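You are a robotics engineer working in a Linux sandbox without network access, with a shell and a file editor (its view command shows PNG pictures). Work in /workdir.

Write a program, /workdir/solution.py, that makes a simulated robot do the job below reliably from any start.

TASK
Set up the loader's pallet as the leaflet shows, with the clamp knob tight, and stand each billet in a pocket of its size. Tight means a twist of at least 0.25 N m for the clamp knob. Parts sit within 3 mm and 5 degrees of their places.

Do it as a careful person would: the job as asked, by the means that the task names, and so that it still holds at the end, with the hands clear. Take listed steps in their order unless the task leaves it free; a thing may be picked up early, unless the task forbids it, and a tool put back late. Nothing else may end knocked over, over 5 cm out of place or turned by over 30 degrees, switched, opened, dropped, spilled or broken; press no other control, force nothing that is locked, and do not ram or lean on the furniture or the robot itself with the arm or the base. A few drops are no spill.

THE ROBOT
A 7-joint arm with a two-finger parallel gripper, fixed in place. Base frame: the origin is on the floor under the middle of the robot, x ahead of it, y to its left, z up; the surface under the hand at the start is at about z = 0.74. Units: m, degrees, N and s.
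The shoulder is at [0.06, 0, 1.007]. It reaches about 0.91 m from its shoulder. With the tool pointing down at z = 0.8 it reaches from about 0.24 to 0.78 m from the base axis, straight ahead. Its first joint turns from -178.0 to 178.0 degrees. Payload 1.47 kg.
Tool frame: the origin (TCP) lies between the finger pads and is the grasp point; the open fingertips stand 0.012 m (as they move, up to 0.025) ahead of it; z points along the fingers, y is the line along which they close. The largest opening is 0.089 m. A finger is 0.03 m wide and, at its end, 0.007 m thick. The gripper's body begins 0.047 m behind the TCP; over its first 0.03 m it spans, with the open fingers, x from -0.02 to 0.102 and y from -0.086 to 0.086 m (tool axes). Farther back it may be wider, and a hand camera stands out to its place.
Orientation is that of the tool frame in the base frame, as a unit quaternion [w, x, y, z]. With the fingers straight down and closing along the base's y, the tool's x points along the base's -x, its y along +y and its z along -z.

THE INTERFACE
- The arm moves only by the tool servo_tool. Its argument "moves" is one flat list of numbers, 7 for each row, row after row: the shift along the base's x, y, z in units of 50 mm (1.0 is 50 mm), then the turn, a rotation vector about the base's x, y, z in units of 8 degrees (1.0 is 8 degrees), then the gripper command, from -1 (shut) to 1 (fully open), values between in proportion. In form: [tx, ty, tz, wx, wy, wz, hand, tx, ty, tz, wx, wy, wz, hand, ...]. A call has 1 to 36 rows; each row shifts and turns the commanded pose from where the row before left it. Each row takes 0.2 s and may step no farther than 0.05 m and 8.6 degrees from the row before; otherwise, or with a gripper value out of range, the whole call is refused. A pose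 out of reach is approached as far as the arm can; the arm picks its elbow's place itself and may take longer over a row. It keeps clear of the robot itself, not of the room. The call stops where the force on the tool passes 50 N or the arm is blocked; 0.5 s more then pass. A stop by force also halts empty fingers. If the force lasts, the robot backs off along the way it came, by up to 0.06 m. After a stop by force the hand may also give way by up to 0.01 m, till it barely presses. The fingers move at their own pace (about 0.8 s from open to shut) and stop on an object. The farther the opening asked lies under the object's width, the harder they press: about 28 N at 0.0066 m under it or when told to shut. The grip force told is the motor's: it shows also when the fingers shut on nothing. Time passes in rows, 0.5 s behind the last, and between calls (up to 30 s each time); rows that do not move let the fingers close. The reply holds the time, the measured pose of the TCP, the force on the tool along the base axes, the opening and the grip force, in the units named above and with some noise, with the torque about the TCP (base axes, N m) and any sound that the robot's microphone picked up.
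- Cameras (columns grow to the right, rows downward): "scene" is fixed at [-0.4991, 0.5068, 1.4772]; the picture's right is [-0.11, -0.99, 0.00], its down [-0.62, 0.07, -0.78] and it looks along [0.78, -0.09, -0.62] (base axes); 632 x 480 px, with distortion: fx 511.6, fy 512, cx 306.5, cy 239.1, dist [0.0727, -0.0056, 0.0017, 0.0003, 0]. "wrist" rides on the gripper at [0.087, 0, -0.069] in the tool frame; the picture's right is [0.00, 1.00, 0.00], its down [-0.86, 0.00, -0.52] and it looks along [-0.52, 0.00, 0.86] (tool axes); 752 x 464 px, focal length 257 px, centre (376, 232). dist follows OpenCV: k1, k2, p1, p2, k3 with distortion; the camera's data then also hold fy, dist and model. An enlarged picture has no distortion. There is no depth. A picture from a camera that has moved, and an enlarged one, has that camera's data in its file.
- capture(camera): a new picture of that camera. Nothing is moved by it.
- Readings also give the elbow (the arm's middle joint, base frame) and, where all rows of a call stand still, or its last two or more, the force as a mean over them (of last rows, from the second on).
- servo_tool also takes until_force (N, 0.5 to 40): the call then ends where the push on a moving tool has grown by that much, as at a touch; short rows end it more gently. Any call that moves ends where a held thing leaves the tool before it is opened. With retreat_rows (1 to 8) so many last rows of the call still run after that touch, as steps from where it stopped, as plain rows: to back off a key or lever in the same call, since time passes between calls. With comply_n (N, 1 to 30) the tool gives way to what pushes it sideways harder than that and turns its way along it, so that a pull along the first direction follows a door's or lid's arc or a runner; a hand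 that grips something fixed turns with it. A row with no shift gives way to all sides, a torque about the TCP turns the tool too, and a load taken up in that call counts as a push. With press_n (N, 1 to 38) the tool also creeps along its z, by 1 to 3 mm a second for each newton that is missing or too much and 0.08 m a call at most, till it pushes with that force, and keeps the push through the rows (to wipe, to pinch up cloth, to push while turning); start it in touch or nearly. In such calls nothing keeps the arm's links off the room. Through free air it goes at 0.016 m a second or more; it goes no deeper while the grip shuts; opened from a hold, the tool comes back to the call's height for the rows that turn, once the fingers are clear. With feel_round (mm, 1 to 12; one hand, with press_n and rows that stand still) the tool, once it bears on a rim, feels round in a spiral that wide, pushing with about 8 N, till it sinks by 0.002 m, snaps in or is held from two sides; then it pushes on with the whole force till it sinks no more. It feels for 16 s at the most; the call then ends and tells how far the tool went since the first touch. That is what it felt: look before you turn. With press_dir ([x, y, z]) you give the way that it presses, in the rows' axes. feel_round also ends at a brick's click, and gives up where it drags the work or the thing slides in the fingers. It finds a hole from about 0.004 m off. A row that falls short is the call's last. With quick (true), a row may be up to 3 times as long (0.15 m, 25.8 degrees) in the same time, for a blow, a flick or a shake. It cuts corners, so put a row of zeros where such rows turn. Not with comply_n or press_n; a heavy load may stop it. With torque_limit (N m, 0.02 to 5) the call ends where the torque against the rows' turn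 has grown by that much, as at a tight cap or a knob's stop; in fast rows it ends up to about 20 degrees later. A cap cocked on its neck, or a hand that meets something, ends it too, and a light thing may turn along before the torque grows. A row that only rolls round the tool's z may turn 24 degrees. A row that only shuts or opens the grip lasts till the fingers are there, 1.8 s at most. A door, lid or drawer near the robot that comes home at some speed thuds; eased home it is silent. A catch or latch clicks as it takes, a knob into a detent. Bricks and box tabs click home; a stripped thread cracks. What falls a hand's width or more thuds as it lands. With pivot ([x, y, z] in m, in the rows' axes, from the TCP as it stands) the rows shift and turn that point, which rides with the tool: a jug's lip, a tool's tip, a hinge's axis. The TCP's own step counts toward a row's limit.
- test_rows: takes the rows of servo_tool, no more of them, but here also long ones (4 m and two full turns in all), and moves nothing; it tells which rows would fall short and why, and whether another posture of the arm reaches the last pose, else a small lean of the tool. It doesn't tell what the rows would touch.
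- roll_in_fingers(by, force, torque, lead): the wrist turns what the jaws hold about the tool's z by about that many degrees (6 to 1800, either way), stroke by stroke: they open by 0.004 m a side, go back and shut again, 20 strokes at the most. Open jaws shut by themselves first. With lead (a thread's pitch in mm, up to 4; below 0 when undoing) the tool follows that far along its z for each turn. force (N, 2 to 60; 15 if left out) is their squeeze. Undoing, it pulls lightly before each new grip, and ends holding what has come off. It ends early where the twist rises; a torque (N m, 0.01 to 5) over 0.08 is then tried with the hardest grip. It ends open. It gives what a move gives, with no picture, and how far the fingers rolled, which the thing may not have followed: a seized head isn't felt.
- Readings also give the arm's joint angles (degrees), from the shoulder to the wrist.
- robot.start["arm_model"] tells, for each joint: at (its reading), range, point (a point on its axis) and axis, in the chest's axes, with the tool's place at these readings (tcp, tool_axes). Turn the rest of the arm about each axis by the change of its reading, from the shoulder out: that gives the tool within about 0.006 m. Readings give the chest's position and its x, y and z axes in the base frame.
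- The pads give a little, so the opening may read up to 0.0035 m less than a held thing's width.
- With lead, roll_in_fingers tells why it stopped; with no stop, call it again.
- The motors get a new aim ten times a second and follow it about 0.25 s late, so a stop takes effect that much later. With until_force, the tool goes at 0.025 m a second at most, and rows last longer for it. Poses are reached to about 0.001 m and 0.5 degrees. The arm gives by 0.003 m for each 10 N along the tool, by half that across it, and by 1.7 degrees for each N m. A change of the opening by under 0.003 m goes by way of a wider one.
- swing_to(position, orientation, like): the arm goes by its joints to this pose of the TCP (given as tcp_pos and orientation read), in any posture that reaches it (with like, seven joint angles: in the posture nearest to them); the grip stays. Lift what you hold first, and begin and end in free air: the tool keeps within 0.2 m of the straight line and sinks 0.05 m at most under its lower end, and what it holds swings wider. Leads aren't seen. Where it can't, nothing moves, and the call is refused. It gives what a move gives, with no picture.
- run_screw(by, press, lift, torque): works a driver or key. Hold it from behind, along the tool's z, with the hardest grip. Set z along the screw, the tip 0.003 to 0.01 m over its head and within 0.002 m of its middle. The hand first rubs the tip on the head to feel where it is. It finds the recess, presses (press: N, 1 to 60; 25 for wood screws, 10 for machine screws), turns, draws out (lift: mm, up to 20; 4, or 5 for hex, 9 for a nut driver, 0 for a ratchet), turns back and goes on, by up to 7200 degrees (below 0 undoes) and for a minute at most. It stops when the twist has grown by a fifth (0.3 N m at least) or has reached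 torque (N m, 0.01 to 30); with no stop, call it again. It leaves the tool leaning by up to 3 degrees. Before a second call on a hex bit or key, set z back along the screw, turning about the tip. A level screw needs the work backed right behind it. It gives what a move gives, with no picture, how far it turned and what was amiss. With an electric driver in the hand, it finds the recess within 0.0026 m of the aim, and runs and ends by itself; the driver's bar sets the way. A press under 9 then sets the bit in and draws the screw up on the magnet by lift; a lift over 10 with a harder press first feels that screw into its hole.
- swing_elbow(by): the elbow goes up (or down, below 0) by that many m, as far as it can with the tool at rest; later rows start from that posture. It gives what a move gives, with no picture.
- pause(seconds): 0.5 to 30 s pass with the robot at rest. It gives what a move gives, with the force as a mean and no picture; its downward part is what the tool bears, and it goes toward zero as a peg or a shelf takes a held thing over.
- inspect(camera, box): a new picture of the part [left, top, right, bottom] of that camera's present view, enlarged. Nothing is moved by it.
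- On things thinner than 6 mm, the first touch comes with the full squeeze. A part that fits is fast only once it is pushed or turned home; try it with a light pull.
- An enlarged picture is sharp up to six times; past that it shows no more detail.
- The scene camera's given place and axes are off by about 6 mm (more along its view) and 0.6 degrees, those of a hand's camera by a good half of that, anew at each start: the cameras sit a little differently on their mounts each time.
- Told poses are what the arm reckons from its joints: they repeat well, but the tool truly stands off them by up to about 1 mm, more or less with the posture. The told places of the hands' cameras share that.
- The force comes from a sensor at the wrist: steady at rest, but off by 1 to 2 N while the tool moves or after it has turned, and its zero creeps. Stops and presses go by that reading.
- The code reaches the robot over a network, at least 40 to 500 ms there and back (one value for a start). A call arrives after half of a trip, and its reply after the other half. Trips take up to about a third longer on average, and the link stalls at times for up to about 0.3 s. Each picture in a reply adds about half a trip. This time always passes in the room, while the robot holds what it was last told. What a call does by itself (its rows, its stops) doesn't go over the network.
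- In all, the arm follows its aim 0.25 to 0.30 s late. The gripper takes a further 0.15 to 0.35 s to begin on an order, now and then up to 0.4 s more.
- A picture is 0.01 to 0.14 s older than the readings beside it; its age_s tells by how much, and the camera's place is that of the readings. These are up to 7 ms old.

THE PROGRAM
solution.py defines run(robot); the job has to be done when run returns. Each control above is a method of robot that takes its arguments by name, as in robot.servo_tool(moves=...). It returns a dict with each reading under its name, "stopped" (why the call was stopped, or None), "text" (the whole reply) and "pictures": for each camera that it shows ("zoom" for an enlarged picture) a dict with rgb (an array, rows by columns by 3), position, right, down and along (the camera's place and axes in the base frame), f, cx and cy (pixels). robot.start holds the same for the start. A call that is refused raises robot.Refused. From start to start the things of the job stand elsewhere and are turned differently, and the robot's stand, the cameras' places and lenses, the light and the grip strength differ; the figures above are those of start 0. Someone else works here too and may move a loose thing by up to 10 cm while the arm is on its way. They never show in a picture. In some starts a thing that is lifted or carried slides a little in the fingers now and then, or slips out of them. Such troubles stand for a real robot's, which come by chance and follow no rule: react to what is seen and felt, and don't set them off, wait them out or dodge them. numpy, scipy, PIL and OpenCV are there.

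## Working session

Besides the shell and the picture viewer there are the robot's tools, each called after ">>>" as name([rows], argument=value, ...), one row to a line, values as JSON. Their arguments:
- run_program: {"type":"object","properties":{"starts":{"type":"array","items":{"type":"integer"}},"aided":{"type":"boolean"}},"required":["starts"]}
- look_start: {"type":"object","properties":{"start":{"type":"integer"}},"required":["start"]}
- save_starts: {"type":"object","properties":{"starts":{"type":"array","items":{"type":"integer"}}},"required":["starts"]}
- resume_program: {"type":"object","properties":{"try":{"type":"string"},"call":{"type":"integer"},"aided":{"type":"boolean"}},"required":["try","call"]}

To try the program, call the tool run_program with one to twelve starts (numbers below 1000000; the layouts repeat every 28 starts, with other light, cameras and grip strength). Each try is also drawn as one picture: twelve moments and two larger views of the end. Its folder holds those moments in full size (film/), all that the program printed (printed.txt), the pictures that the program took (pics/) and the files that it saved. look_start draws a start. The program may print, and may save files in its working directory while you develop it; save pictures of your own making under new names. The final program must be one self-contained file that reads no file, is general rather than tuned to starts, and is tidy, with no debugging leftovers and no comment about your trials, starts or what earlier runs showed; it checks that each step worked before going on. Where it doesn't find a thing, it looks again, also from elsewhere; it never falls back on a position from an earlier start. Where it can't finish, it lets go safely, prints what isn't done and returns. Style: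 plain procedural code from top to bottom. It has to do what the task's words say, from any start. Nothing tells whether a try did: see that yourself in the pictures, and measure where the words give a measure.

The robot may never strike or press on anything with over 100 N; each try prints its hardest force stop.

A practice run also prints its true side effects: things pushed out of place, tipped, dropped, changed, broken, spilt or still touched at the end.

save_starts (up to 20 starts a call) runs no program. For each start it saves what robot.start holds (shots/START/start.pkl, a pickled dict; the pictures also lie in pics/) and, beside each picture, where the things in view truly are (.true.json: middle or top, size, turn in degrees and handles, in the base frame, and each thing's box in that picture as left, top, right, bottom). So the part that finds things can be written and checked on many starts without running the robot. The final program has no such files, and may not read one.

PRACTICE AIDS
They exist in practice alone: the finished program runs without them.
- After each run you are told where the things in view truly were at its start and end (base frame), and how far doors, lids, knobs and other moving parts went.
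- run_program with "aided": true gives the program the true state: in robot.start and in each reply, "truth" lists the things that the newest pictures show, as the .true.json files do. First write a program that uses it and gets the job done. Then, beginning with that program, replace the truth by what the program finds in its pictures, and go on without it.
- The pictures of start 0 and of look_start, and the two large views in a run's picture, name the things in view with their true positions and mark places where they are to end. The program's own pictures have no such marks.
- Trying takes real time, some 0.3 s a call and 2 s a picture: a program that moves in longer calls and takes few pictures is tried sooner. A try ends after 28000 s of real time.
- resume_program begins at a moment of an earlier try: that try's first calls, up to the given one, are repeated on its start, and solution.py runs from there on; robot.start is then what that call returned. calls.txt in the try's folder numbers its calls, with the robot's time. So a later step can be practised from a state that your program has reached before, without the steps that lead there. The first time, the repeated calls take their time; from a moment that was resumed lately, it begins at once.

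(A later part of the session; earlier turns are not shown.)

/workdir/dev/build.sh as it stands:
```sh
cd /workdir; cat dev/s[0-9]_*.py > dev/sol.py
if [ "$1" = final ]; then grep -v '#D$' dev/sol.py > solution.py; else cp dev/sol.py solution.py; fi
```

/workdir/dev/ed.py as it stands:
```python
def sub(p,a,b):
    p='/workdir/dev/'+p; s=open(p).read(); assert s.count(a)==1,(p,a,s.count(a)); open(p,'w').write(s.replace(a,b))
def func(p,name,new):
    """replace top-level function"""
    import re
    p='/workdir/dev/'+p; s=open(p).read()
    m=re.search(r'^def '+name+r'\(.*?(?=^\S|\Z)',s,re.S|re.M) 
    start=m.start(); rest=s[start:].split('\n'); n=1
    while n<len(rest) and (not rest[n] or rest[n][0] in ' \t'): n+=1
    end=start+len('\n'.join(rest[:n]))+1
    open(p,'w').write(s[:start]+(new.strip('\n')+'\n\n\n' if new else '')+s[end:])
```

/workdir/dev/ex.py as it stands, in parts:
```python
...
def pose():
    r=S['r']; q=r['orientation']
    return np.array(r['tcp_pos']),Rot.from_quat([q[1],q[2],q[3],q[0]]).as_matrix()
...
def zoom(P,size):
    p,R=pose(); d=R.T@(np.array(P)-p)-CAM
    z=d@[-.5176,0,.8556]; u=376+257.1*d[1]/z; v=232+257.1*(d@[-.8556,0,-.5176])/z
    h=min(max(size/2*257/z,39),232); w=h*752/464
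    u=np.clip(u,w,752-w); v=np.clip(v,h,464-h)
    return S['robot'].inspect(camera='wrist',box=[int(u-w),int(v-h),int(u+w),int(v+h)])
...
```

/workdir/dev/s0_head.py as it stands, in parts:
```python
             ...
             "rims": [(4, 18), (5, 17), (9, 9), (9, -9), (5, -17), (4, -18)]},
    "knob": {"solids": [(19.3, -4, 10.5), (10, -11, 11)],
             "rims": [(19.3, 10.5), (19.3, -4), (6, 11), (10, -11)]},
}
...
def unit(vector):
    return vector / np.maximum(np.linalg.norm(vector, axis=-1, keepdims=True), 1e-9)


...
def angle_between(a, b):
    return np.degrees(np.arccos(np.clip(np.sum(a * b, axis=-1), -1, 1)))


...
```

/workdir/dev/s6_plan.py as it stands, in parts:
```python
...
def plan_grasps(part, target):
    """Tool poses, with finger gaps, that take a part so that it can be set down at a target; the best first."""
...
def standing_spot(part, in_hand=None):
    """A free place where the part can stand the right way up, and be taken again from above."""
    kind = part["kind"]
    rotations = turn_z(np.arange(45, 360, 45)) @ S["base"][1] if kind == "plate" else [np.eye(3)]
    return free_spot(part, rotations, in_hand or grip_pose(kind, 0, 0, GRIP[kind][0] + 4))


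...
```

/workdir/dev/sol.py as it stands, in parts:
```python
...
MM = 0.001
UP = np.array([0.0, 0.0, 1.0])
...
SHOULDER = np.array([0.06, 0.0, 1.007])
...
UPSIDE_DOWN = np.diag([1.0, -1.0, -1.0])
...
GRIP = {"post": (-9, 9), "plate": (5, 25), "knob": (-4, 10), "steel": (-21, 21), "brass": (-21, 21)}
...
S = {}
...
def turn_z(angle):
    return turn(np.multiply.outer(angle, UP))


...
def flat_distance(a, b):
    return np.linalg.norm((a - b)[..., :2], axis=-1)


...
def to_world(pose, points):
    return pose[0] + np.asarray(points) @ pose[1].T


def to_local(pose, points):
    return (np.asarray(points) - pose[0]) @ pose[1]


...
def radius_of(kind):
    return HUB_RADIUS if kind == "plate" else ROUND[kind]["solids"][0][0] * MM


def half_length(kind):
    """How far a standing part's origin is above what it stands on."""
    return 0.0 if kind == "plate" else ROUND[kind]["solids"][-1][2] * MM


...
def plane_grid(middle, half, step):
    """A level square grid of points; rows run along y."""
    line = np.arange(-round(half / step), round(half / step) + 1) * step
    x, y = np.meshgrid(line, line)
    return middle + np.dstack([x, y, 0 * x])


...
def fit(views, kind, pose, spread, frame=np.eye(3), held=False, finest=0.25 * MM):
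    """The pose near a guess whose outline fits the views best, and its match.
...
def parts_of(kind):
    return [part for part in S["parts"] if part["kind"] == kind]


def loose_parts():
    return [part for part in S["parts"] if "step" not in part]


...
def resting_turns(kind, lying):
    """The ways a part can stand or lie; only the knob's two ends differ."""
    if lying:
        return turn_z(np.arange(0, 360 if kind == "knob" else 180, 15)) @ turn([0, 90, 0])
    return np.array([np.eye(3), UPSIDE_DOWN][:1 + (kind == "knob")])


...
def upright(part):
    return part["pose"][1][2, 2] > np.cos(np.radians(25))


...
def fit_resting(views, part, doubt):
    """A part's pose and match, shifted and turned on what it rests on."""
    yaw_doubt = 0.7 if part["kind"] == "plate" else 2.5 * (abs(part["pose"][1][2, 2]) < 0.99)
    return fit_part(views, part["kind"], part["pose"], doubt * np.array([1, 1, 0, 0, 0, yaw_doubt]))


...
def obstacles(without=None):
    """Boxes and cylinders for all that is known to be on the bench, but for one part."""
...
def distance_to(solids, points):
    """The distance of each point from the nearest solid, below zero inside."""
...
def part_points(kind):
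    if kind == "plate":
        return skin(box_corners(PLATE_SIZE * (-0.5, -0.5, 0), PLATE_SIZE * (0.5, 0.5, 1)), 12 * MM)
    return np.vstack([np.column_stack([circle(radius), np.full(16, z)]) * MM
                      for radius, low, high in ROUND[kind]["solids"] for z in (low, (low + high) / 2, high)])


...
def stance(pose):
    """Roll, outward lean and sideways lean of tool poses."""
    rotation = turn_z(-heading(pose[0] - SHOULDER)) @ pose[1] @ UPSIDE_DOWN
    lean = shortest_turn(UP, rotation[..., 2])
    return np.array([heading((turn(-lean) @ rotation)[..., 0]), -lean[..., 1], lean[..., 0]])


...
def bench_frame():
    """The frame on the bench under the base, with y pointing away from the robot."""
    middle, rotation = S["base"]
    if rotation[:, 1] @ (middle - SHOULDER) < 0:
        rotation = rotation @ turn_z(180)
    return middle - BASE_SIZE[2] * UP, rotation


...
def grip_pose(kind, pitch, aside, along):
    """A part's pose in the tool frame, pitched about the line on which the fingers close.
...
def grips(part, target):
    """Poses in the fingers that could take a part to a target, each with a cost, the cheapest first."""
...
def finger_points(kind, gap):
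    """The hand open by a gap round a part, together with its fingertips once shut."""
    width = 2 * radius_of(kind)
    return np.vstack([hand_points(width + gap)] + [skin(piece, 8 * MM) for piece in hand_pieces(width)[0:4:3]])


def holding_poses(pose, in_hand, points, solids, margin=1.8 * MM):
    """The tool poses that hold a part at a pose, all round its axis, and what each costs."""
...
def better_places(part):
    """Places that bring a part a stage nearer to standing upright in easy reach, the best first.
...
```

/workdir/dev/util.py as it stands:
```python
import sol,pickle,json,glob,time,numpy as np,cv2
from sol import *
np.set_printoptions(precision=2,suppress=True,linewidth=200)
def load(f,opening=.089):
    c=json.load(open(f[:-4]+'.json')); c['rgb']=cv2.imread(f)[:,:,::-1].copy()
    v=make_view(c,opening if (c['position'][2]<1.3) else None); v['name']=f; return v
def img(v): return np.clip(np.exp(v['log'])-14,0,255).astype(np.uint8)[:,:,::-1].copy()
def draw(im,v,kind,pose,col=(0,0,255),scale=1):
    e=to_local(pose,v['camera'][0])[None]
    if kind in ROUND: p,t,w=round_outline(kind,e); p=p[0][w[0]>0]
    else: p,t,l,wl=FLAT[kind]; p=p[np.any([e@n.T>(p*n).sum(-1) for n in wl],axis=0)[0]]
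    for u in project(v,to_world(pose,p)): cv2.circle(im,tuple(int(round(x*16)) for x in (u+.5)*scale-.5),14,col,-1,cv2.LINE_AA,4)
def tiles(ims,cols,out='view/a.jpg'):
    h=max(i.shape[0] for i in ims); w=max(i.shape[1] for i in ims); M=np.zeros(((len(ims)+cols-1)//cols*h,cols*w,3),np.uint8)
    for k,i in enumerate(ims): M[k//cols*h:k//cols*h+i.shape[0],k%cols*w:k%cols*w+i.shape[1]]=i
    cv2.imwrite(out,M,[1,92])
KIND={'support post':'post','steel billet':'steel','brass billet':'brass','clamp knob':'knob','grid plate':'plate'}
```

```bash
cd /workdir; cut -c1-220 runs/022_start6/log.txt | head -90
```

```text
[203 298] STEP 4 knob go 1 [4.9, -23.2, 2.1, 149.4, 1.5, 28.1, -1.3]
[203 298] plans knob 8 2.44 [-5.67 -0.    0.  ] 14.00 [ 0.    0.   21.03]
[207 300]   seen knob 0.44 [ 2.23 -0.12  0.  ]
[212 308] examine [  65. -137.   11.] [('knob', 0.68, np.float64(-1.0)), ('knob', 0.22, np.float64(-0.1)), ('knob', 0.18, np.float64(0.0)), ('knob', 0.16, np.float64(0.0))] []
[213 311] STEP 4 knob go 2 [7.0, -9.9, 0.4, 148.3, -0.2, 41.7, -37.9]
[213 311] plans knob 6 8.17 [-59.64  29.31 -50.05] 14.00 [-6.91  0.   20.85]
[213 311] ASIDE knob [240.   30.   19.3] [0.5  0.87 0.  ]
[217 325]   seen knob 0.90 [0.82 1.06 0.  ]
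[220 330]   seen knob 0.86 [-0.24  0.04  0.  ]
[223 334]   shut 40.00 27.80 [0.3 0.  0.2]
[229 345]   in hand 0.58 [-0.75  0.01 -0.58] [ 0.42 -0.71  0.14]
[232 349]   hanging [ 0.  -0.2 -0.6] [0.01 0.36 4.62] short 0.00
[233 351]   lowered gently [ 0.61 -0.44  1.02] [-0.4 -0.2  0.9] [ 0.03 -0.02 -0.01]
[236 355] STEP 4 knob go 3 [-38.2, 19.4, 11.3, 114.9, 37.0, 50.8, 67.1]
[236 355] plans knob 0
[236 355] ASIDE knob [240.  60.  11.] [0. 0. 1.]
[236 355] plans knob 8 7.69 [74.87 -0.    0.  ] 14.00 [-4.   -0.    7.53]
[236 355] ASIDE knob [240.   30.   19.3] [0.5  0.87 0.  ]
[240 370]   seen knob 0.76 [-3.42  1.63  0.  ]
[243 376]   seen knob 0.71 [-0.09  0.07  0.  ]
[246 380]   shut 38.80 27.60 [-0.1  0.1  0. ]
[252 388]   in hand 0.77 [ 0.85  0.24 -0.18] [ 0.65 -0.82  0.  ]
[255 391]   hanging [ 0.1  0.  -0.2] [-0.12 -0.57  4.98] short 0.00
[256 393]   lowered gently [ 0.78 -0.77 -0.22] [-0.5 -0.1  0.4] [ 0.02 -0.03 -0.01]
[261 402]   HOME [10.9, -21.1, 0.6, 128.3, 0.1, 52.6, 0.1]
[267 410]   pallet 0.87 [0.88 0.87 0.9 ] [0.47 0.15] -0.00
[267 410] STEP 4 knob go 4 [3.1, -6.2, 0.4, 123.7, 2.3, 47.8, 40.6]
[267 410] plans knob 0
[267 410] ASIDE knob [240.  60.  11.] [0. 0. 1.]
[267 410] plans knob 6 7.70 [-105.13    0.     -0.  ] 14.00 [4.   0.   7.53]
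[267 410] ASIDE knob [240.   30.   19.3] [-0.87 -0.5   0.  ]
[271 426]   seen knob 0.56 [-0.04  0.26  0.  ]
[274 432]   seen knob 0.57 [ 0.16 -0.33  0.  ]
[277 436]   shut 38.80 28.40 [ 0.4 -0.5  0.4]
[283 447]   in hand 0.67 [ 1.41  0.25 -0.39] [ 1.18 -0.38  0.08]
[286 451]   hanging [-0.1  0.  -0.5] [ 0.13 -0.34  4.  ] short 1.00
[287 452]   lowered gently [ 0.43 -0.64  0.6 ] [ 0.3  0.  -0.4] [0.   0.03 0.  ]
[292 460]   HOME [11.3, -21.1, 0.2, 128.2, 0.0, 52.9, -0.1]
[298 468]   pallet 0.87 [0.88 0.86 0.9 ] [-0.04 -0.14] -0.05
[298 468] STEP 4 knob go 5 [3.6, -6.0, -0.1, 123.6, 2.9, 47.7, 40.1]
[298 468] plans knob 0
[298 468] ASIDE knob [240.  60.  11.] [0. 0. 1.]
[298 468] plans knob 6 7.85 [45.59 -0.    0.  ] 14.00 [4.   0.   7.53]
[298 468] ASIDE knob [240.   30.   19.3] [0.87 0.5  0.  ]
[302 486]   seen knob 0.55 [ 0.81 -1.32  0.  ]
[305 491]   seen knob 0.46 [-0.35  0.31  0.  ]
[308 497]   HOME [10.6, -20.9, 0.9, 127.9, 0.2, 53.2, -0.2]
[314 505]   pallet 0.86 [0.89 0.87 0.91] [-0.01  0.01] 0.03
[314 505] STEP 4 knob go 6 [3.0, -5.7, 0.4, 123.4, 3.0, 47.7, 40.0]
[314 505] plans knob 0
[314 505] ASIDE knob [240.  60.  11.] [0. 0. 1.]
[314 505] plans knob 6 7.69 [45.14 -1.26  0.66] 14.00 [ 4.   -0.    7.53]
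[314 505] ASIDE knob [240.   30.   19.3] [0.5  0.87 0.  ]
[318 522]   seen knob 0.54 [-0.12 -0.22  0.  ]
[321 527]   seen knob 0.44 [-0.25  0.38  0.  ]
[324 533]   HOME [9.5, -21.0, 1.8, 128.0, 0.8, 53.2, -0.8]
[330 541]   pallet 0.87 [0.88 0.87 0.91] [0.11 0.07] -0.01
[330 541] STEP 4 knob go 7 [1.8, -6.0, 1.4, 123.5, 3.1, 47.8, 39.9]
[330 541] plans knob 0
[330 541] ASIDE knob [240.  60.  11.] [0. 0. 1.]
[330 541] plans knob 6 7.70 [46.09 -0.73 -0.15] 14.00 [ 4.    0.   10.73]
[330 541] ASIDE knob [240.   30.   19.3] [0.5  0.87 0.  ]
[334 557]   seen knob 0.60 [0.05 0.54 0.  ]
[337 563]   seen knob 0.60 [-0.1  -0.13  0.  ]
[340 567]   shut 39.20 27.50 [0.2 0.1 0.1]
[346 578]   in hand 0.60 [ 0.32 -0.44 -0.77] [-35.54  -0.06   0.33]
[349 582]   hanging [-0.3 -0.3 -0.6] [ 0.99 -0.21  3.43] short 1.00
[350 584]   lowered gently [0.79 0.39 0.53] [-0.2 -0.2  0.1] [ 0.03 -0.03  0.  ]
[355 594]   HOME [11.5, -21.1, 0.1, 128.2, -0.3, 52.7, 0.2]
[361 603]   pallet 0.87 [0.89 0.87 0.9 ] [0.02 0.12] 0.00
[361 603] STEP 4 knob go 8 [4.1, -6.0, -0.7, 123.7, 2.8, 47.6, 40.2]
[361 603] plans knob 0
[361 603] ASIDE knob [240.  60.  11.] [0. 0. 1.]
[361 603] plans knob 6 7.70 [-105.13    0.     -0.  ] 14.00 [4.   0.   7.53]
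[361 603] ASIDE knob [240.   30.   19.3] [-0.87 -0.5   0.  ]
[365 618]   seen knob 0.58 [ 3.05 -1.04  0.  ]
[368 624]   seen knob 0.57 [0.03 0.26 0.  ]
[371 628]   shut 38.80 27.60 [ 0.  -0.3  0. ]
[374 631]   in hand 0.61 [ 0.65 -0.31 -0.51] [-35.54  -0.14   0.14]
[376 644] LOST knob 38.80 [ 0.58 -0.14  0.77]
[390 664] examine [-76.   32.   53.6] [('knob', 0.15, np.float64(0.0)), ('knob', 0.11, np.float64(1.0)), ('knob', 0.1, np.float64(-1.0)), ('knob', 0.09, np.float64(-1.0))] ['knob']
[394 673] examine [216.  36.  14.] [('knob', 0.55, np.float64(0.0)), ('knob', 0.41, np.float64(-0.0)), ('knob', 0.38, np.float64(0.0)), ('knob', 0.35, np.float64(0.0))] []
[394 673] parts brass0.78 brass0.77 steel0.75 steel0.74 brass0.73 brass0.73 steel0.70 steel0.69 knob0.55 missing []
[396 679]   HOME [10.9, -20.9, 0.6, 128.0, 0.1, 53.0, -0.3]
[402 687]   pallet 0.86 [0.95 0.94 0.96] [-0.02 -0.  ] -0.01
[402 687] STEP 4 knob go 9 [3.1, -6.3, 0.3, 124.1, 3.0, 47.1, 40.1]
[402 687] plans knob 0
[402 687] ASIDE knob [240.  60.  11.] [0. 0. 1.]
[402 687] plans knob 6 7.70 [-106.73   -2.08    1.19] 14.00 [ 4.   -0.   10.73]
[402 687] ASIDE knob [240.   30.   19.3] [-0.87 -0.5   0.  ]
```

```bash
cd /workdir/dev; ls ../runs/022_start6/*.pkl; cat > t10.py <<'EOF'
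from util import *
import sys,os
os.chdir('/tmp')
for st in (236,267,298):
    S.update(pickle.load(open(f'/workdir/runs/022_start6/state{st}.pkl','rb'))); S['reading']={'t':0}
    k=parts_of('knob')[0]
    print(k['pose'][0],k['pose'][1][:,2])
    spot=next(better_places(k)); solids=obstacles(k)
    G=grips(k,spot); print(len(G))
    pts=finger_points('knob',8*MM)
    a=b=c=0
    for cost,ih in G:
        t=np.isfinite(holding_poses(k['pose'],ih,pts,solids)[1]).any(); s=np.isfinite(holding_poses(spot,ih,pts,solids,2.6*MM)[1]).any()
        a+=t;b+=s;c+=t and s
    print('take',a,'set',b,'both',c)
EOF
python t10.py
```

```text
../runs/022_start6/state203.pkl
../runs/022_start6/state213.pkl
../runs/022_start6/state236.pkl
../runs/022_start6/state267.pkl
../runs/022_start6/state298.pkl
../runs/022_start6/state314.pkl
../runs/022_start6/state330.pkl
../runs/022_start6/state361.pkl
../runs/022_start6/state402.pkl
../runs/022_start6/state433.pkl
[ 0.58 -0.14  0.76] [0.5  0.87 0.  ]
1172
take 339 set 427 both 0
[ 0.58 -0.14  0.76] [0.5  0.87 0.  ]
1172
take 339 set 427 both 0
[ 0.58 -0.14  0.76] [-0.87 -0.5   0.  ]
1172
take 317 set 427 both 0
```

```bash
cd /workdir/dev; cat > t10.py <<'EOF'
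from util import *
import sys,os,collections
os.chdir('/tmp')
for st in (236,298):
    S.update(pickle.load(open(f'/workdir/runs/022_start6/state{st}.pkl','rb'))); S['reading']={'t':0}
    k=parts_of('knob')[0]
    print(k['pose'][0],k['pose'][1][:,2])
    spot=next(better_places(k)); solids=obstacles(k)
    pts=finger_points('knob',8*MM)
    for pitch in (32,38,45,52,58,-32,-38,-45,-52,-58):
        out=[]
        for aside in (-12,-6,0,6,12):
            s=''
            for along in (-3,0,3,6,9):
                ih=grip_pose('knob',pitch,aside,along)
                t=np.isfinite(holding_poses(k['pose'],ih,pts,solids)[1]).any(); u=np.isfinite(holding_poses(spot,ih,pts,solids,2.6*MM)[1]).any()
                s+='.tsB'[t+2*u]
            out.append(s)
        print(pitch,out)
EOF
python t10.py
```

```text
[ 0.58 -0.14  0.76] [0.5  0.87 0.  ]
32 ['...ss', '..sss', '.ssss', 'sssss', 'sssss']
38 ['tttts', 'tt.ss', 't.sss', '.ssss', 'sssss']
45 ['ttttt', 'ttttt', 'ttttB', 't..ss', '..sss']
52 ['ttttt', 'ttttt', 'ttttt', 'ttttt', 'ttttt']
58 ['ttttt', 'ttttt', 'ttttt', 'ttttt', 'ttttt']
-32 ['sssss', 'sssss', '.ssss', '..sss', '...ss']
-38 ['sssss', '.ssss', '..sss', '...ss', '....s']
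-45 ['sssss', '.ssss', '..sss', '....s', '.....']
-52 ['sssss', '.ssss', '...ss', '....s', '.....']
-58 ['sssss', '.ssss', '...ss', '.....', 'ttt..']
[ 0.58 -0.14  0.76] [-0.87 -0.5   0.  ]
32 ['...ss', '..sss', '.ssss', 'sssss', 'sssss']
38 ['ttttB', 'tttss', '..sss', '.ssss', 'sssss']
45 ['ttttt', 'ttttt', 'ttttB', '...ss', '..sss']
52 ['ttttt', 'ttttt', 'ttttt', 'ttttt', 'ttt..']
58 ['ttttt', 'ttttt', 'ttttt', 'ttttt', 'ttttt']
-32 ['sssss', 'sssss', '.ssss', '..sss', '...ss']
-38 ['sssss', '.ssss', '..sss', '...ss', '....s']
-45 ['sssss', '.ssss', '..sss', '....s', '.....']
-52 ['sssss', '.ssss', '...ss', '....s', '.....']
-58 ['sssss', '.ssss', '...ss', '.....', 'tt...']
```

```bash
cd /workdir/dev; cat > e1.py <<'EOF'
from ed import *
func('s6_plan.py','free_spot','''
def free_spot(part, rotations, *holds):
    """A pose on bare bench, turned in one of the given ways, where those holds on the part have room."""
    kind, solids = part["kind"], obstacles(part)
    spots = plane_grid(np.zeros(3), 0.42, 0.03).reshape(-1, 3)
    spots = to_world(S["bench"], spots[np.abs(spots[:, 1]) < (0.07 if kind == "plate" else 0.16)])
    rise = half_length(kind) if abs(rotations[0][2, 2]) > 0.5 else radius_of(kind)
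    poses = [(spot + rise * UP, rotation) for spot in spots for rotation in rotations]
    outline, points = part_points(kind), finger_points(kind, 14 * MM)
    room = distance_to(solids, np.array([to_world(pose, outline) for pose in poses])).min(axis=1)
    places = np.array([pose[0] for pose in poses])
    costs = (-100 * np.minimum(room, 0.05) + 99 * (room < 0.008) + 2 * flat_distance(places, part["pose"][0])
             + 50 * np.maximum(np.abs(flat_distance(places, SHOULDER) - 0.52) - 0.12, 0))
    best, best_cost = None, np.inf
    for k in np.argsort(costs)[:60 * len(rotations)]:
        cost = costs[k]
        for in_hand in holds:
            cost += min(holding_poses(poses[k], in_hand, points, solids)[1].min(), 20) if cost < best_cost else 0
        if cost < best_cost:
            best, best_cost = poses[k], cost
    return best
''')
func('s6_plan.py','better_places','''
def better_places(part):
    """Places that bring a part a stage nearer to standing upright in easy reach, the best first.

    A quarter turn takes a grasp that leans one way and a release that leans the other way.
    """
    kind = part["kind"]
    leaning = grip_pose(kind, 38, 4, GRIP[kind][0] + 8)
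    if kind == "knob" and part["pose"][1][2, 2] < -0.5:
        yield free_spot(part, resting_turns("knob", True)[::2], leaning, grip_pose(kind, 218, 6, 1))
        yield free_spot(part, [UPSIDE_DOWN], grip_pose(kind, 218, 6, 1))
    elif upright(part) or kind == "plate":
        yield standing_spot(part)
    else:
        yield standing_spot(part, leaning)
        yield free_spot(part, resting_turns("knob", True)[::2], leaning)
''')
EOF
python e1.py; sh build.sh; cat > t10.py <<'EOF'
from util import *
import sys,os,collections
os.chdir('/tmp')
def chain(f):
    S.update(pickle.load(open(f,'rb'))); S['reading']={'t':0}; S.setdefault('bench',bench_frame())
    for k in [p for p in loose_parts() if not upright(p)]:
        print(f,k['kind'],to_local(S['bench'],k['pose'][0])*1000,k['pose'][1][:,2])
        for n in range(4):
            t=time.time()
            for spot in better_places(k):
                t1=time.time(); plans=plan_grasps(k,spot)
                print('   ',to_local(S['bench'],spot[0])*1000,spot[1][:,2],len(plans),'%.1f %.1f'%(t1-t,time.time()-t1), (stance(plans[0][0]) if plans else '')); t=time.time()
                if plans: k['pose']=spot; break
            if upright(k) or not plans: break
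for f in sys.argv[1:]: chain(f)
EOF
python t10.py /workdir/runs/022_start6/state{213,236,298}.pkl; ls ../runs/018_start*/*.pkl | head; grep -l ASIDE ../runs/0[12]*/log.txt
```

```text
/workdir/runs/022_start6/state213.pkl knob [  65.51 -137.21   11.  ] [ 0.  0. -1.]
    [-210.  -150.    19.3] [0. 1. 0.] 6 2.0 4.9 [120.92  19.53 -32.6 ]
    [-210. -150.   11.] [0. 0. 1.] 6 0.1 0.2 [-134.45  -40.61  -41.41]
/workdir/runs/022_start6/state236.pkl knob [240.   30.   19.3] [0.5  0.87 0.  ]
    [270.  60.  11.] [0. 0. 1.] 0 0.2 6.4 
    [240.   90.   19.3] [-0.5  -0.87  0.  ] 6 1.1 0.0 [-105.13    0.     -0.  ]
    [270.  60.  11.] [0. 0. 1.] 6 0.2 0.3 [75.7  12.84 50.39]
/workdir/runs/022_start6/state298.pkl knob [240.   30.   19.3] [-0.87 -0.5   0.  ]
    [270.  60.  11.] [0. 0. 1.] 0 0.2 7.8 
    [240.   90.   19.3] [-0.5  -0.87  0.  ] 6 1.1 0.0 [45.59 -0.    0.  ]
    [270.  60.  11.] [0. 0. 1.] 6 0.2 0.3 [75.7  12.84 50.39]
../runs/018_start10/state139.pkl
../runs/018_start10/state162.pkl
../runs/018_start10/state187.pkl
../runs/018_start10/state215.pkl
../runs/018_start10/state246.pkl
../runs/018_start10/state27.pkl
../runs/018_start10/state270.pkl
../runs/018_start10/state294.pkl
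../runs/018_start10/state316.pkl
../runs/018_start10/state342.pkl
../runs/017_start14/log.txt
../runs/017_start18/log.txt
../runs/017_start24/log.txt
../runs/017_start9/log.txt
../runs/018_start10/log.txt
../runs/018_start13/log.txt
../runs/018_start18/log.txt
../runs/018_start9/log.txt
../runs/019_start30/log.txt
../runs/019_start31/log.txt
../runs/020_start45/log.txt
../runs/022_start6/log.txt
```

```bash
cd /workdir/dev; python t10.py ../runs/018_start9/state2?.pkl ../runs/018_start10/state2?.pkl 2>&1 | tail -3; python t10.py $(for s in 9 10 13 18; do ls /workdir/runs/018_start$s/state[23]?.pkl | head -1; done); sed -i 's#^RESUME = .*#RESUME = "/workdir/runs/021_start6/state203.pkl"  \#D#' s9_run.py; sh build.sh; tail -2 s9_run.py
```

```text
    S.update(pickle.load(open(f,'rb'))); S['reading']={'t':0}; S.setdefault('bench',bench_frame())
                         ~~~~^^^^^^^^
FileNotFoundError: [Errno 2] No such file or directory: '../runs/018_start9/state27.pkl'
/workdir/runs/018_start9/state27.pkl post [ -68.91 -100.4     8.3 ] [-0.7  -0.71  0.01]
    [300.  -0.  18.] [0. 0. 1.] 6 0.2 0.5 [-17.87  54.84 -17.65]
/workdir/runs/018_start10/state27.pkl post [ -94.   -191.74    8.38] [-0.37  0.93  0.  ]
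    [-180.  -30.   18.] [0. 0. 1.] 8 0.1 0.3 [-138.79  -43.64  -38.21]
/workdir/runs/018_start13/state31.pkl post [-270.17 -156.64    8.58] [-0.67  0.74  0.  ]
    [-300. -150.   18.] [0. 0. 1.] 6 0.2 0.9 [49.22 33.97 39.37]
/workdir/runs/018_start18/state27.pkl post [ -25.89 -178.1     7.71] [0.73 0.68 0.  ]
    [-150.  -30.   18.] [0. 0. 1.] 0 0.3 0.8 
    [-150.  -30.    9.] [0. 1. 0.] 12 1.4 0.1 [-16.86  -0.     0.  ]
    [-150.  -30.   18.] [0. 0. 1.] 6 0.2 0.3 [22.56 48.02 19.95]
DROPS = {}  #D
RESUME = "/workdir/runs/021_start6/state203.pkl"  #D
```

>>> resume_program(try="021_start6", call=203, aided=true)

```text
start 6: the program ran to its end; ended at 610 s after 140 calls; force stops 0; side effects: none; picture: runs/023_start6/film.png
truly, at the start (base frame, m): support post middle [0.564, 0.316, 0.758], turned 91.0 degrees; support post middle [0.367, 0.279, 0.758], turned 62.0 degrees; support post middle [0.358, -0.174, 0.758], turned -82.0 degrees; grid plate middle [0.554, 0.442, 0.752], turned 8.0 degrees; steel billet middle [0.515, -0.198, 0.762], turned -122.0 degrees; steel billet middle [0.341, -0.062, 0.762], turned 165.0 degrees; steel billet middle [0.517, -0.371, 0.762], turned -37.0 degrees; steel billet middle [0.438, -0.183, 0.762], turned -100.0 degrees; brass billet middle [0.421, -0.107, 0.762], turned 156.0 degrees; brass billet middle [0.393, -0.239, 0.762], turned 94.0 degrees; brass billet middle [0.668, -0.03, 0.762], turned 37.0 degrees; brass billet middle [0.646, -0.262, 0.762], turned -86.0 degrees; clamp knob middle [0.363, 0.008, 0.751], turned -12.0 degrees; pallet base middle [0.545, 0.1, 0.777], turned -90.0 degrees; leaflet middle [0.827, -0.018, 0.873], turned -88.0 degrees
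truly, at the end (base frame, m): support post middle [0.545, 0.239, 0.765], turned 91.0 degrees; support post middle [0.5, -0.039, 0.765], turned 16.0 degrees; support post middle [0.59, -0.039, 0.765], turned -53.0 degrees; grid plate middle [0.545, 0.1, 0.786], turned -90.0 degrees; steel billet middle [0.515, -0.198, 0.762], turned -122.0 degrees; steel billet middle [0.341, -0.062, 0.762], turned 165.0 degrees; steel billet middle [0.517, -0.371, 0.762], turned -37.0 degrees; steel billet middle [0.438, -0.183, 0.762], turned -100.0 degrees; brass billet middle [0.421, -0.107, 0.762], turned 156.0 degrees; brass billet middle [0.393, -0.239, 0.762], turned 94.0 degrees; brass billet middle [0.668, -0.03, 0.762], turned 37.0 degrees; brass billet middle [0.646, -0.262, 0.762], turned -86.0 degrees; clamp knob middle [0.408, 0.035, 0.751], turned 173.0 degrees; pallet base middle [0.545, 0.1, 0.777], turned -90.0 degrees; leaflet middle [0.827, -0.018, 0.873], turned -88.0 degrees
[4, 5, 6, 7, 8, 9, 10, 11, 12]
```

```bash
cd /workdir; cut -c1-220 runs/023_start6/log.txt | head -60
```

```text
[203 298] STEP 4 knob go 1 [4.9, -23.2, 2.1, 149.4, 1.5, 28.1, -1.3]
[203 298] plans knob 8 2.44 [-5.67 -0.    0.  ] 14.00 [ 0.    0.   21.03]
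[207 300]   seen knob 0.44 [ 2.31 -0.34  0.  ]
[212 308] examine [  65. -137.   11.] [('knob', 0.71, np.float64(-1.0)), ('knob', 0.24, np.float64(-0.0)), ('knob', 0.19, np.float64(-0.0)), ('knob', 0.18, np.float64(0.0))] []
[213 311] STEP 4 knob go 2 [7.0, -9.8, 0.4, 148.1, -0.1, 41.8, -38.2]
[213 311] plans knob 6 7.96 [120.62  19.35 -32.7 ] 14.00 [ 4.15 -0.   21.66]
[213 311] ASIDE knob [-210.  -150.    19.3] [0. 1. 0.]
[217 324]   seen knob 0.63 [0.53 0.11 0.  ]
[220 329]   seen knob 0.41 [ 0.07 -0.12  0.  ]
[221 331] STEP 4 knob go 3 [7.0, -16.6, 16.6, 159.3, -54.9, 40.2, -59.9]
[221 331] plans knob 6 7.93 [115.35  16.27 -34.34] 14.00 [ 4.15 -0.   21.66]
[221 331] ASIDE knob [-210.  -150.    19.3] [0. 1. 0.]
[225 340]   seen knob 0.63 [ 0.34 -0.14  0.  ]
[228 346]   seen knob 0.37 [-0.02  0.07  0.  ]
[231 353]   HOME [9.1, -21.1, 2.0, 128.3, 1.3, 52.8, -1.1]
[237 361]   pallet 0.87 [0.89 0.87 0.91] [0.61 0.02] 0.04
[237 361] STEP 4 knob go 4 [1.3, -6.4, 2.1, 124.0, 3.0, 47.5, 40.2]
[237 361] plans knob 6 7.97 [123.54  21.   -31.67] 14.00 [ 4.15 -0.   21.66]
[237 361] ASIDE knob [-210.  -150.    19.3] [0. 1. 0.]
[241 376]   seen knob 0.60 [-0.15 -0.    0.  ]
[244 382]   seen knob 0.37 [-0.18 -0.31  0.  ]
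[247 389]   HOME [10.9, -21.1, 0.6, 128.1, 0.3, 53.0, -0.1]
[253 397]   pallet 0.87 [0.88 0.88 0.91] [-0.09 -0.01] -0.04
[253 397] STEP 4 knob go 5 [3.2, -6.0, 0.2, 123.4, 2.8, 47.9, 40.2]
[253 397] plans knob 6 7.94 [117.83  17.74 -33.6 ] 14.00 [ 4.15 -0.   21.66]
[253 397] ASIDE knob [-210.  -150.    19.3] [0. 1. 0.]
[257 415]   seen knob 0.62 [ 0.11 -0.09  0.  ]
[260 421]   seen knob 0.37 [ 0.03 -0.15  0.  ]
[263 428]   HOME [10.3, -21.1, 1.0, 128.2, 0.6, 52.8, -0.6]
[269 436]   pallet 0.86 [0.88 0.88 0.91] [-0.03  0.05] -0.05
[269 436] STEP 4 knob go 6 [2.6, -6.0, 0.8, 123.6, 2.8, 47.8, 40.5]
[269 436] plans knob 6 7.91 [111.48  13.91 -35.36] 14.00 [ 4.15  0.   21.66]
[269 436] ASIDE knob [-210.  -150.    19.3] [0. 1. 0.]
[273 453]   seen knob 0.60 [-0.25  0.24  0.  ]
[276 459]   seen knob 0.38 [-1.15 -2.15  0.  ]
[279 466]   HOME [12.0, -20.7, -0.5, 127.7, 0.1, 53.2, -0.3]
[285 474]   pallet 0.87 [0.88 0.87 0.91] [0.01 0.04] 0.01
[285 474] STEP 4 knob go 7 [4.2, -5.9, -0.8, 123.6, 2.9, 47.4, 40.4]
[285 474] plans knob 6 7.91 [111.82  14.12 -35.28] 14.00 [ 4.15 -0.   21.66]
[285 474] ASIDE knob [-210.  -150.    19.3] [0. 1. 0.]
[289 492]   seen knob 0.62 [ 0.13 -0.2   0.  ]
[292 497]   seen knob 0.38 [-0.36 -2.98  0.  ]
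[295 504]   HOME [10.7, -20.8, 0.6, 127.7, 0.5, 53.5, -0.7]
[301 512]   pallet 0.86 [0.88 0.88 0.91] [ 0.   -0.01] 0.05
[301 512] STEP 4 knob go 8 [2.8, -6.3, 0.5, 124.0, 3.1, 47.4, 40.1]
[301 512] plans knob 6 7.96 [120.89  19.51 -32.61] 14.00 [ 4.15  0.   21.66]
[301 512] ASIDE knob [-210.  -150.    19.3] [0. 1. 0.]
[305 529]   seen knob 0.59 [0.17 0.09 0.  ]
[308 534]   seen knob 0.42 [-0.33  0.27  0.  ]
[311 541]   HOME [11.8, -20.9, -0.4, 128.0, 0.2, 53.1, -0.3]
[317 549]   pallet 0.86 [0.88 0.87 0.91] [-0.15 -0.19] -0.04
[317 549] STEP 4 knob go 9 [3.8, -6.0, -0.4, 123.7, 2.7, 47.6, 40.6]
[317 549] plans knob 6 7.93 [115.46  16.33 -34.31] 14.00 [ 4.15  0.   21.66]
[317 549] ASIDE knob [-210.  -150.    19.3] [0. 1. 0.]
[321 564]   seen knob 0.59 [-0.1  -0.28  0.  ]
[324 570]   seen knob 0.38 [0.22 0.32 0.  ]
[327 576]   HOME [10.7, -21.0, 0.6, 128.1, 0.5, 52.9, -0.6]
[333 584]   pallet 0.86 [0.88 0.88 0.91] [0.39 0.26] 0.04
[333 584] STEP 4 knob go 10 [2.9, -6.1, 0.5, 123.7, 2.4, 47.5, 40.7]
[333 584] plans knob 6 7.97 [123.74  21.11 -31.6 ] 14.00 [ 4.15 -0.   21.66]
```

```bash
cd /workdir; ls runs/023_start6/pics | head -20; cat > dev/t9.py <<'EOF'
from util import *
import sys,os
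os.chdir('/workdir')
ims=[]
run='runs/023_start6'
S.update(pickle.load(open(run+f'/state213.pkl','rb')))
k=parts_of('knob')[0]
fs=sorted(glob.glob(run+'/pics/*zoom.png'))[3:5]
for f in fs:
    v=load(f,.0526); im=img(v); im=np.clip(255*(im/255.)**.5,0,255).astype(np.uint8); ims.append(im.copy())
    p,m=fit_resting([v],k,1.5); print(f,m)
    draw(im,v,'lobes',p); ims.append(im)
tiles(ims,2)
EOF
cd dev; python t9.py
```

```text
237_wrist.json
237_wrist.png
240_wrist.json
240_wrist.png
241_zoom.json
241_zoom.png
244_zoom.json
244_zoom.png
246_zoom.json
246_zoom.png
251_wrist.json
251_wrist.png
252_zoom.json
252_zoom.png
255_zoom.json
255_zoom.png
260_wrist.json
260_wrist.png
261_zoom.json
261_zoom.png
runs/023_start6/pics/252_zoom.png 0.6251346663361409
runs/023_start6/pics/255_zoom.png 0.4117511270973244
```

View /workdir/view/a.jpg

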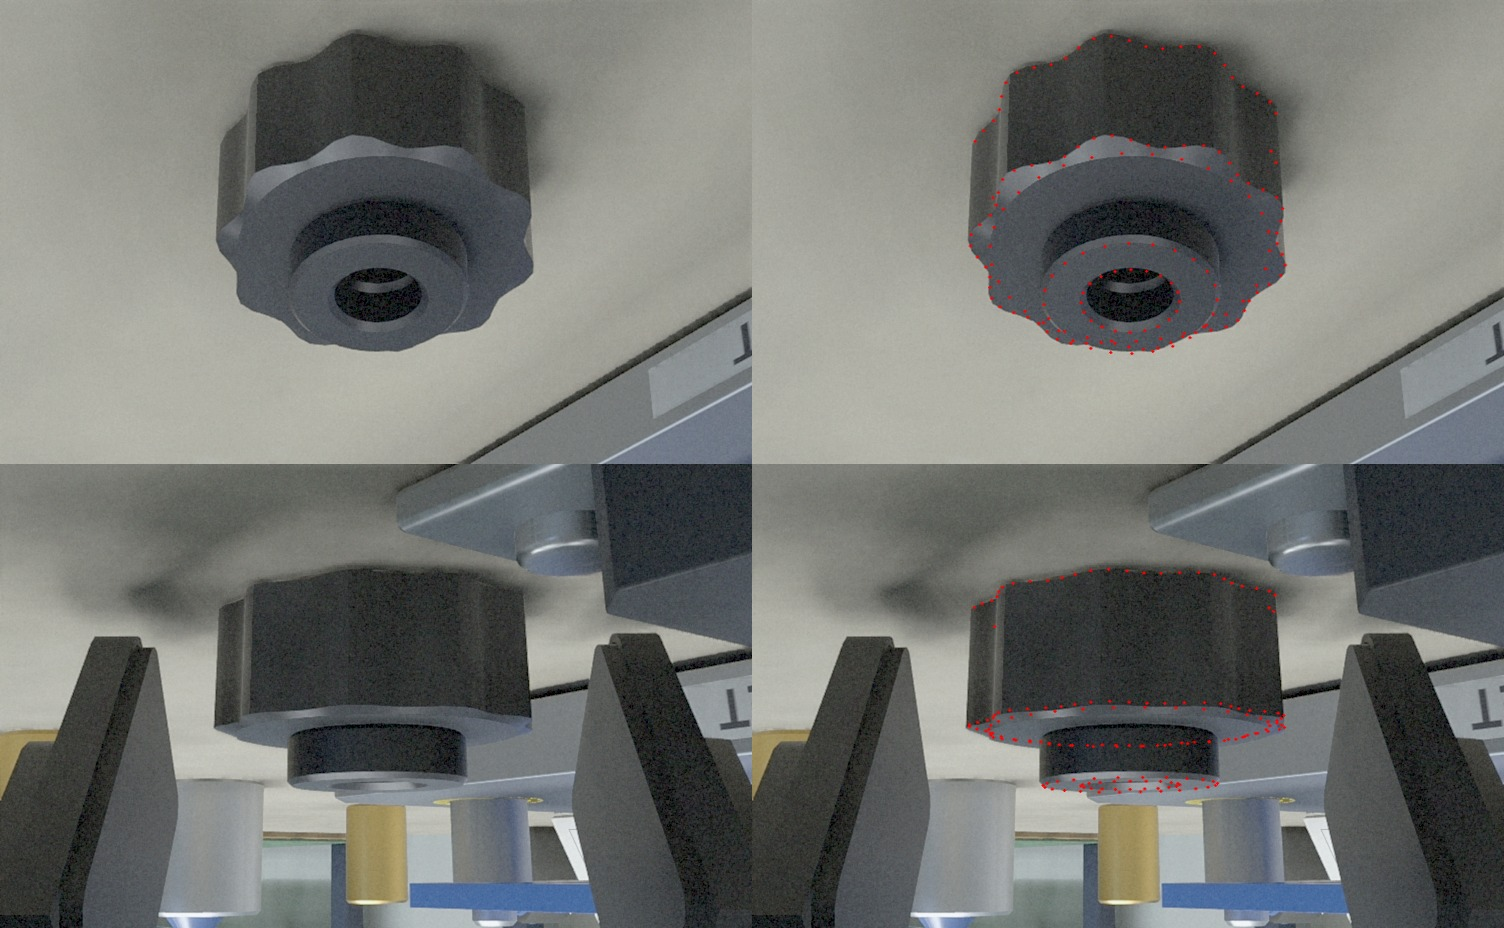

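```bash
cd /workdir/dev; cat > e1.py <<'EOF'
from ed import *
sub('s0_head.py','''"knob": {"solids": [(19.3, -4, 10.5), (10, -11, 11)],
             "rims": [(19.3, 10.5), (19.3, -4), (6, 11), (10, -11)]},''','''"knob": {"solids": [(19.3, -4, 10.5), (10.8, -11, 11)],
             "rims": [(19.3, 10.5), (19.3, -4), (6, 11), (10.8, -11)]},''')
EOF
python e1.py; sh build.sh; cat > t9.py <<'EOF'
from util import *
import sys,os
os.chdir('/workdir')
ims=[]
run='runs/023_start6'
S.update(pickle.load(open(run+f'/state213.pkl','rb')))
k=parts_of('knob')[0]
fs=sorted(glob.glob(run+'/pics/*zoom.png'))[3:7]
for f in fs:
    v=load(f,.0526); im=img(v); im=np.clip(255*(im/255.)**.5,0,255).astype(np.uint8)
    print(fit_resting([v],k,1.5)[1], angle_between(unit(v['camera'][0]-k['pose'][0]),UP))
    for fin in (.25,.5,.8):
        p,m=fit([v],'knob',k['pose'],(1.5,1.5,0,0,0,0),finest=fin*MM); print('  ',fin,m,(p[0]-k['pose'][0])*1000)
    draw(im,v,'knob',p); ims.append(im)
tiles(ims,2)
EOF
python t9.py
```

```text
0.6251346663361409 49.471634861972305
   0.25 0.5475472583230976 [-0.14  0.54  0.  ]
   0.5 0.7344418637396773 [0.09 0.51 0.  ]
   0.8 0.8388207846834861 [0.53 0.27 0.  ]
0.4117511270973244 80.30545800078544
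   0.25 0.45357471943274946 [ 0.33 -0.69  0.  ]
   0.5 0.6926572301663095 [ 0.48 -0.43  0.  ]
   0.8 0.8011437652731814 [ 0.65 -0.62  0.  ]
0.6230070204234444 49.27749981871311
   0.25 0.4622190162241551 [0.8  0.24 0.  ]
   0.5 0.7488684591596331 [0.7  0.14 0.  ]
   0.8 0.850315307406138 [ 0.8  -0.26  0.  ]
0.36904826814062114 79.93713886291576
   0.25 0.5376798178897354 [ 0.75 -1.22  0.  ]
   0.5 0.719988846806253 [ 0.63 -0.91  0.  ]
   0.8 0.828135840058865 [ 1.8  -0.76  0.  ]
```

```bash
cd /workdir/dev; cat > e1.py <<'EOF'
from ed import *
func('s3_parts.py','fit_part','''
def fit_part(views, kind, pose, spread, frame=np.eye(3), held=False):
    """Like fit, for close views; but for side views, these show the knob's lobes, whose turn has to be found too."""
    if kind != "knob":
        return fit(views, kind, pose, spread, frame, held)
    if all(abs(unit(to_local(pose, view["camera"][0]))[2]) < 0.5 for view in views):
        return fit(views, kind, pose, spread, frame, held, finest=0.45 * MM)
    spread = np.hypot(spread, np.r_[0, 0, 0, 4 * (np.abs(pose[1][:, 2] @ frame) > 0.3)])
    return max((fit(views, "lobes", (pose[0], pose[1] @ turn_z(yaw)), spread, frame, held)
                for yaw in (0, 12, 24)), key=lambda result: result[1])
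''')
EOF
python e1.py; sh build.sh
```

```text
(no output)
```

>>> resume_program(try="021_start6", call=203, aided=true)

```text
start 6: the program ran to its end; ended at 1042 s after 375 calls; force stops 0; side effects: none; picture: runs/024_start6/film.png
truly, at the start (base frame, m): support post middle [0.564, 0.316, 0.758], turned 91.0 degrees; support post middle [0.367, 0.279, 0.758], turned 62.0 degrees; support post middle [0.358, -0.174, 0.758], turned -82.0 degrees; grid plate middle [0.554, 0.442, 0.752], turned 8.0 degrees; steel billet middle [0.515, -0.198, 0.762], turned -122.0 degrees; steel billet middle [0.341, -0.062, 0.762], turned 165.0 degrees; steel billet middle [0.517, -0.371, 0.762], turned -37.0 degrees; steel billet middle [0.438, -0.183, 0.762], turned -100.0 degrees; brass billet middle [0.421, -0.107, 0.762], turned 156.0 degrees; brass billet middle [0.393, -0.239, 0.762], turned 94.0 degrees; brass billet middle [0.668, -0.03, 0.762], turned 37.0 degrees; brass billet middle [0.646, -0.262, 0.762], turned -86.0 degrees; clamp knob middle [0.363, 0.008, 0.751], turned -12.0 degrees; pallet base middle [0.545, 0.1, 0.777], turned -90.0 degrees; leaflet middle [0.827, -0.018, 0.873], turned -88.0 degrees
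truly, at the end (base frame, m): support post middle [0.545, 0.239, 0.765], turned 91.0 degrees; support post middle [0.5, -0.039, 0.765], turned 16.0 degrees; support post middle [0.59, -0.039, 0.765], turned -53.0 degrees; grid plate middle [0.545, 0.1, 0.786], turned -90.0 degrees; steel billet middle [0.579, 0.051, 0.778], turned -107.0 degrees; steel billet middle [0.579, 0.147, 0.778], turned -175.0 degrees; steel billet middle [0.579, -0.003, 0.778], turned -49.0 degrees; steel billet middle [0.579, 0.203, 0.778], turned -11.0 degrees; brass billet middle [0.51, 0.051, 0.778], turned -174.0 degrees; brass billet middle [0.51, 0.203, 0.778], turned 154.0 degrees; brass billet middle [0.51, 0.148, 0.778], turned 67.0 degrees; brass billet middle [0.51, -0.003, 0.778], turned -56.0 degrees; clamp knob middle [0.545, 0.1, 0.81], turned -81.0 degrees; pallet base middle [0.545, 0.1, 0.777], turned -90.0 degrees; leaflet middle [0.827, -0.018, 0.873], turned -88.0 degrees
[]
```

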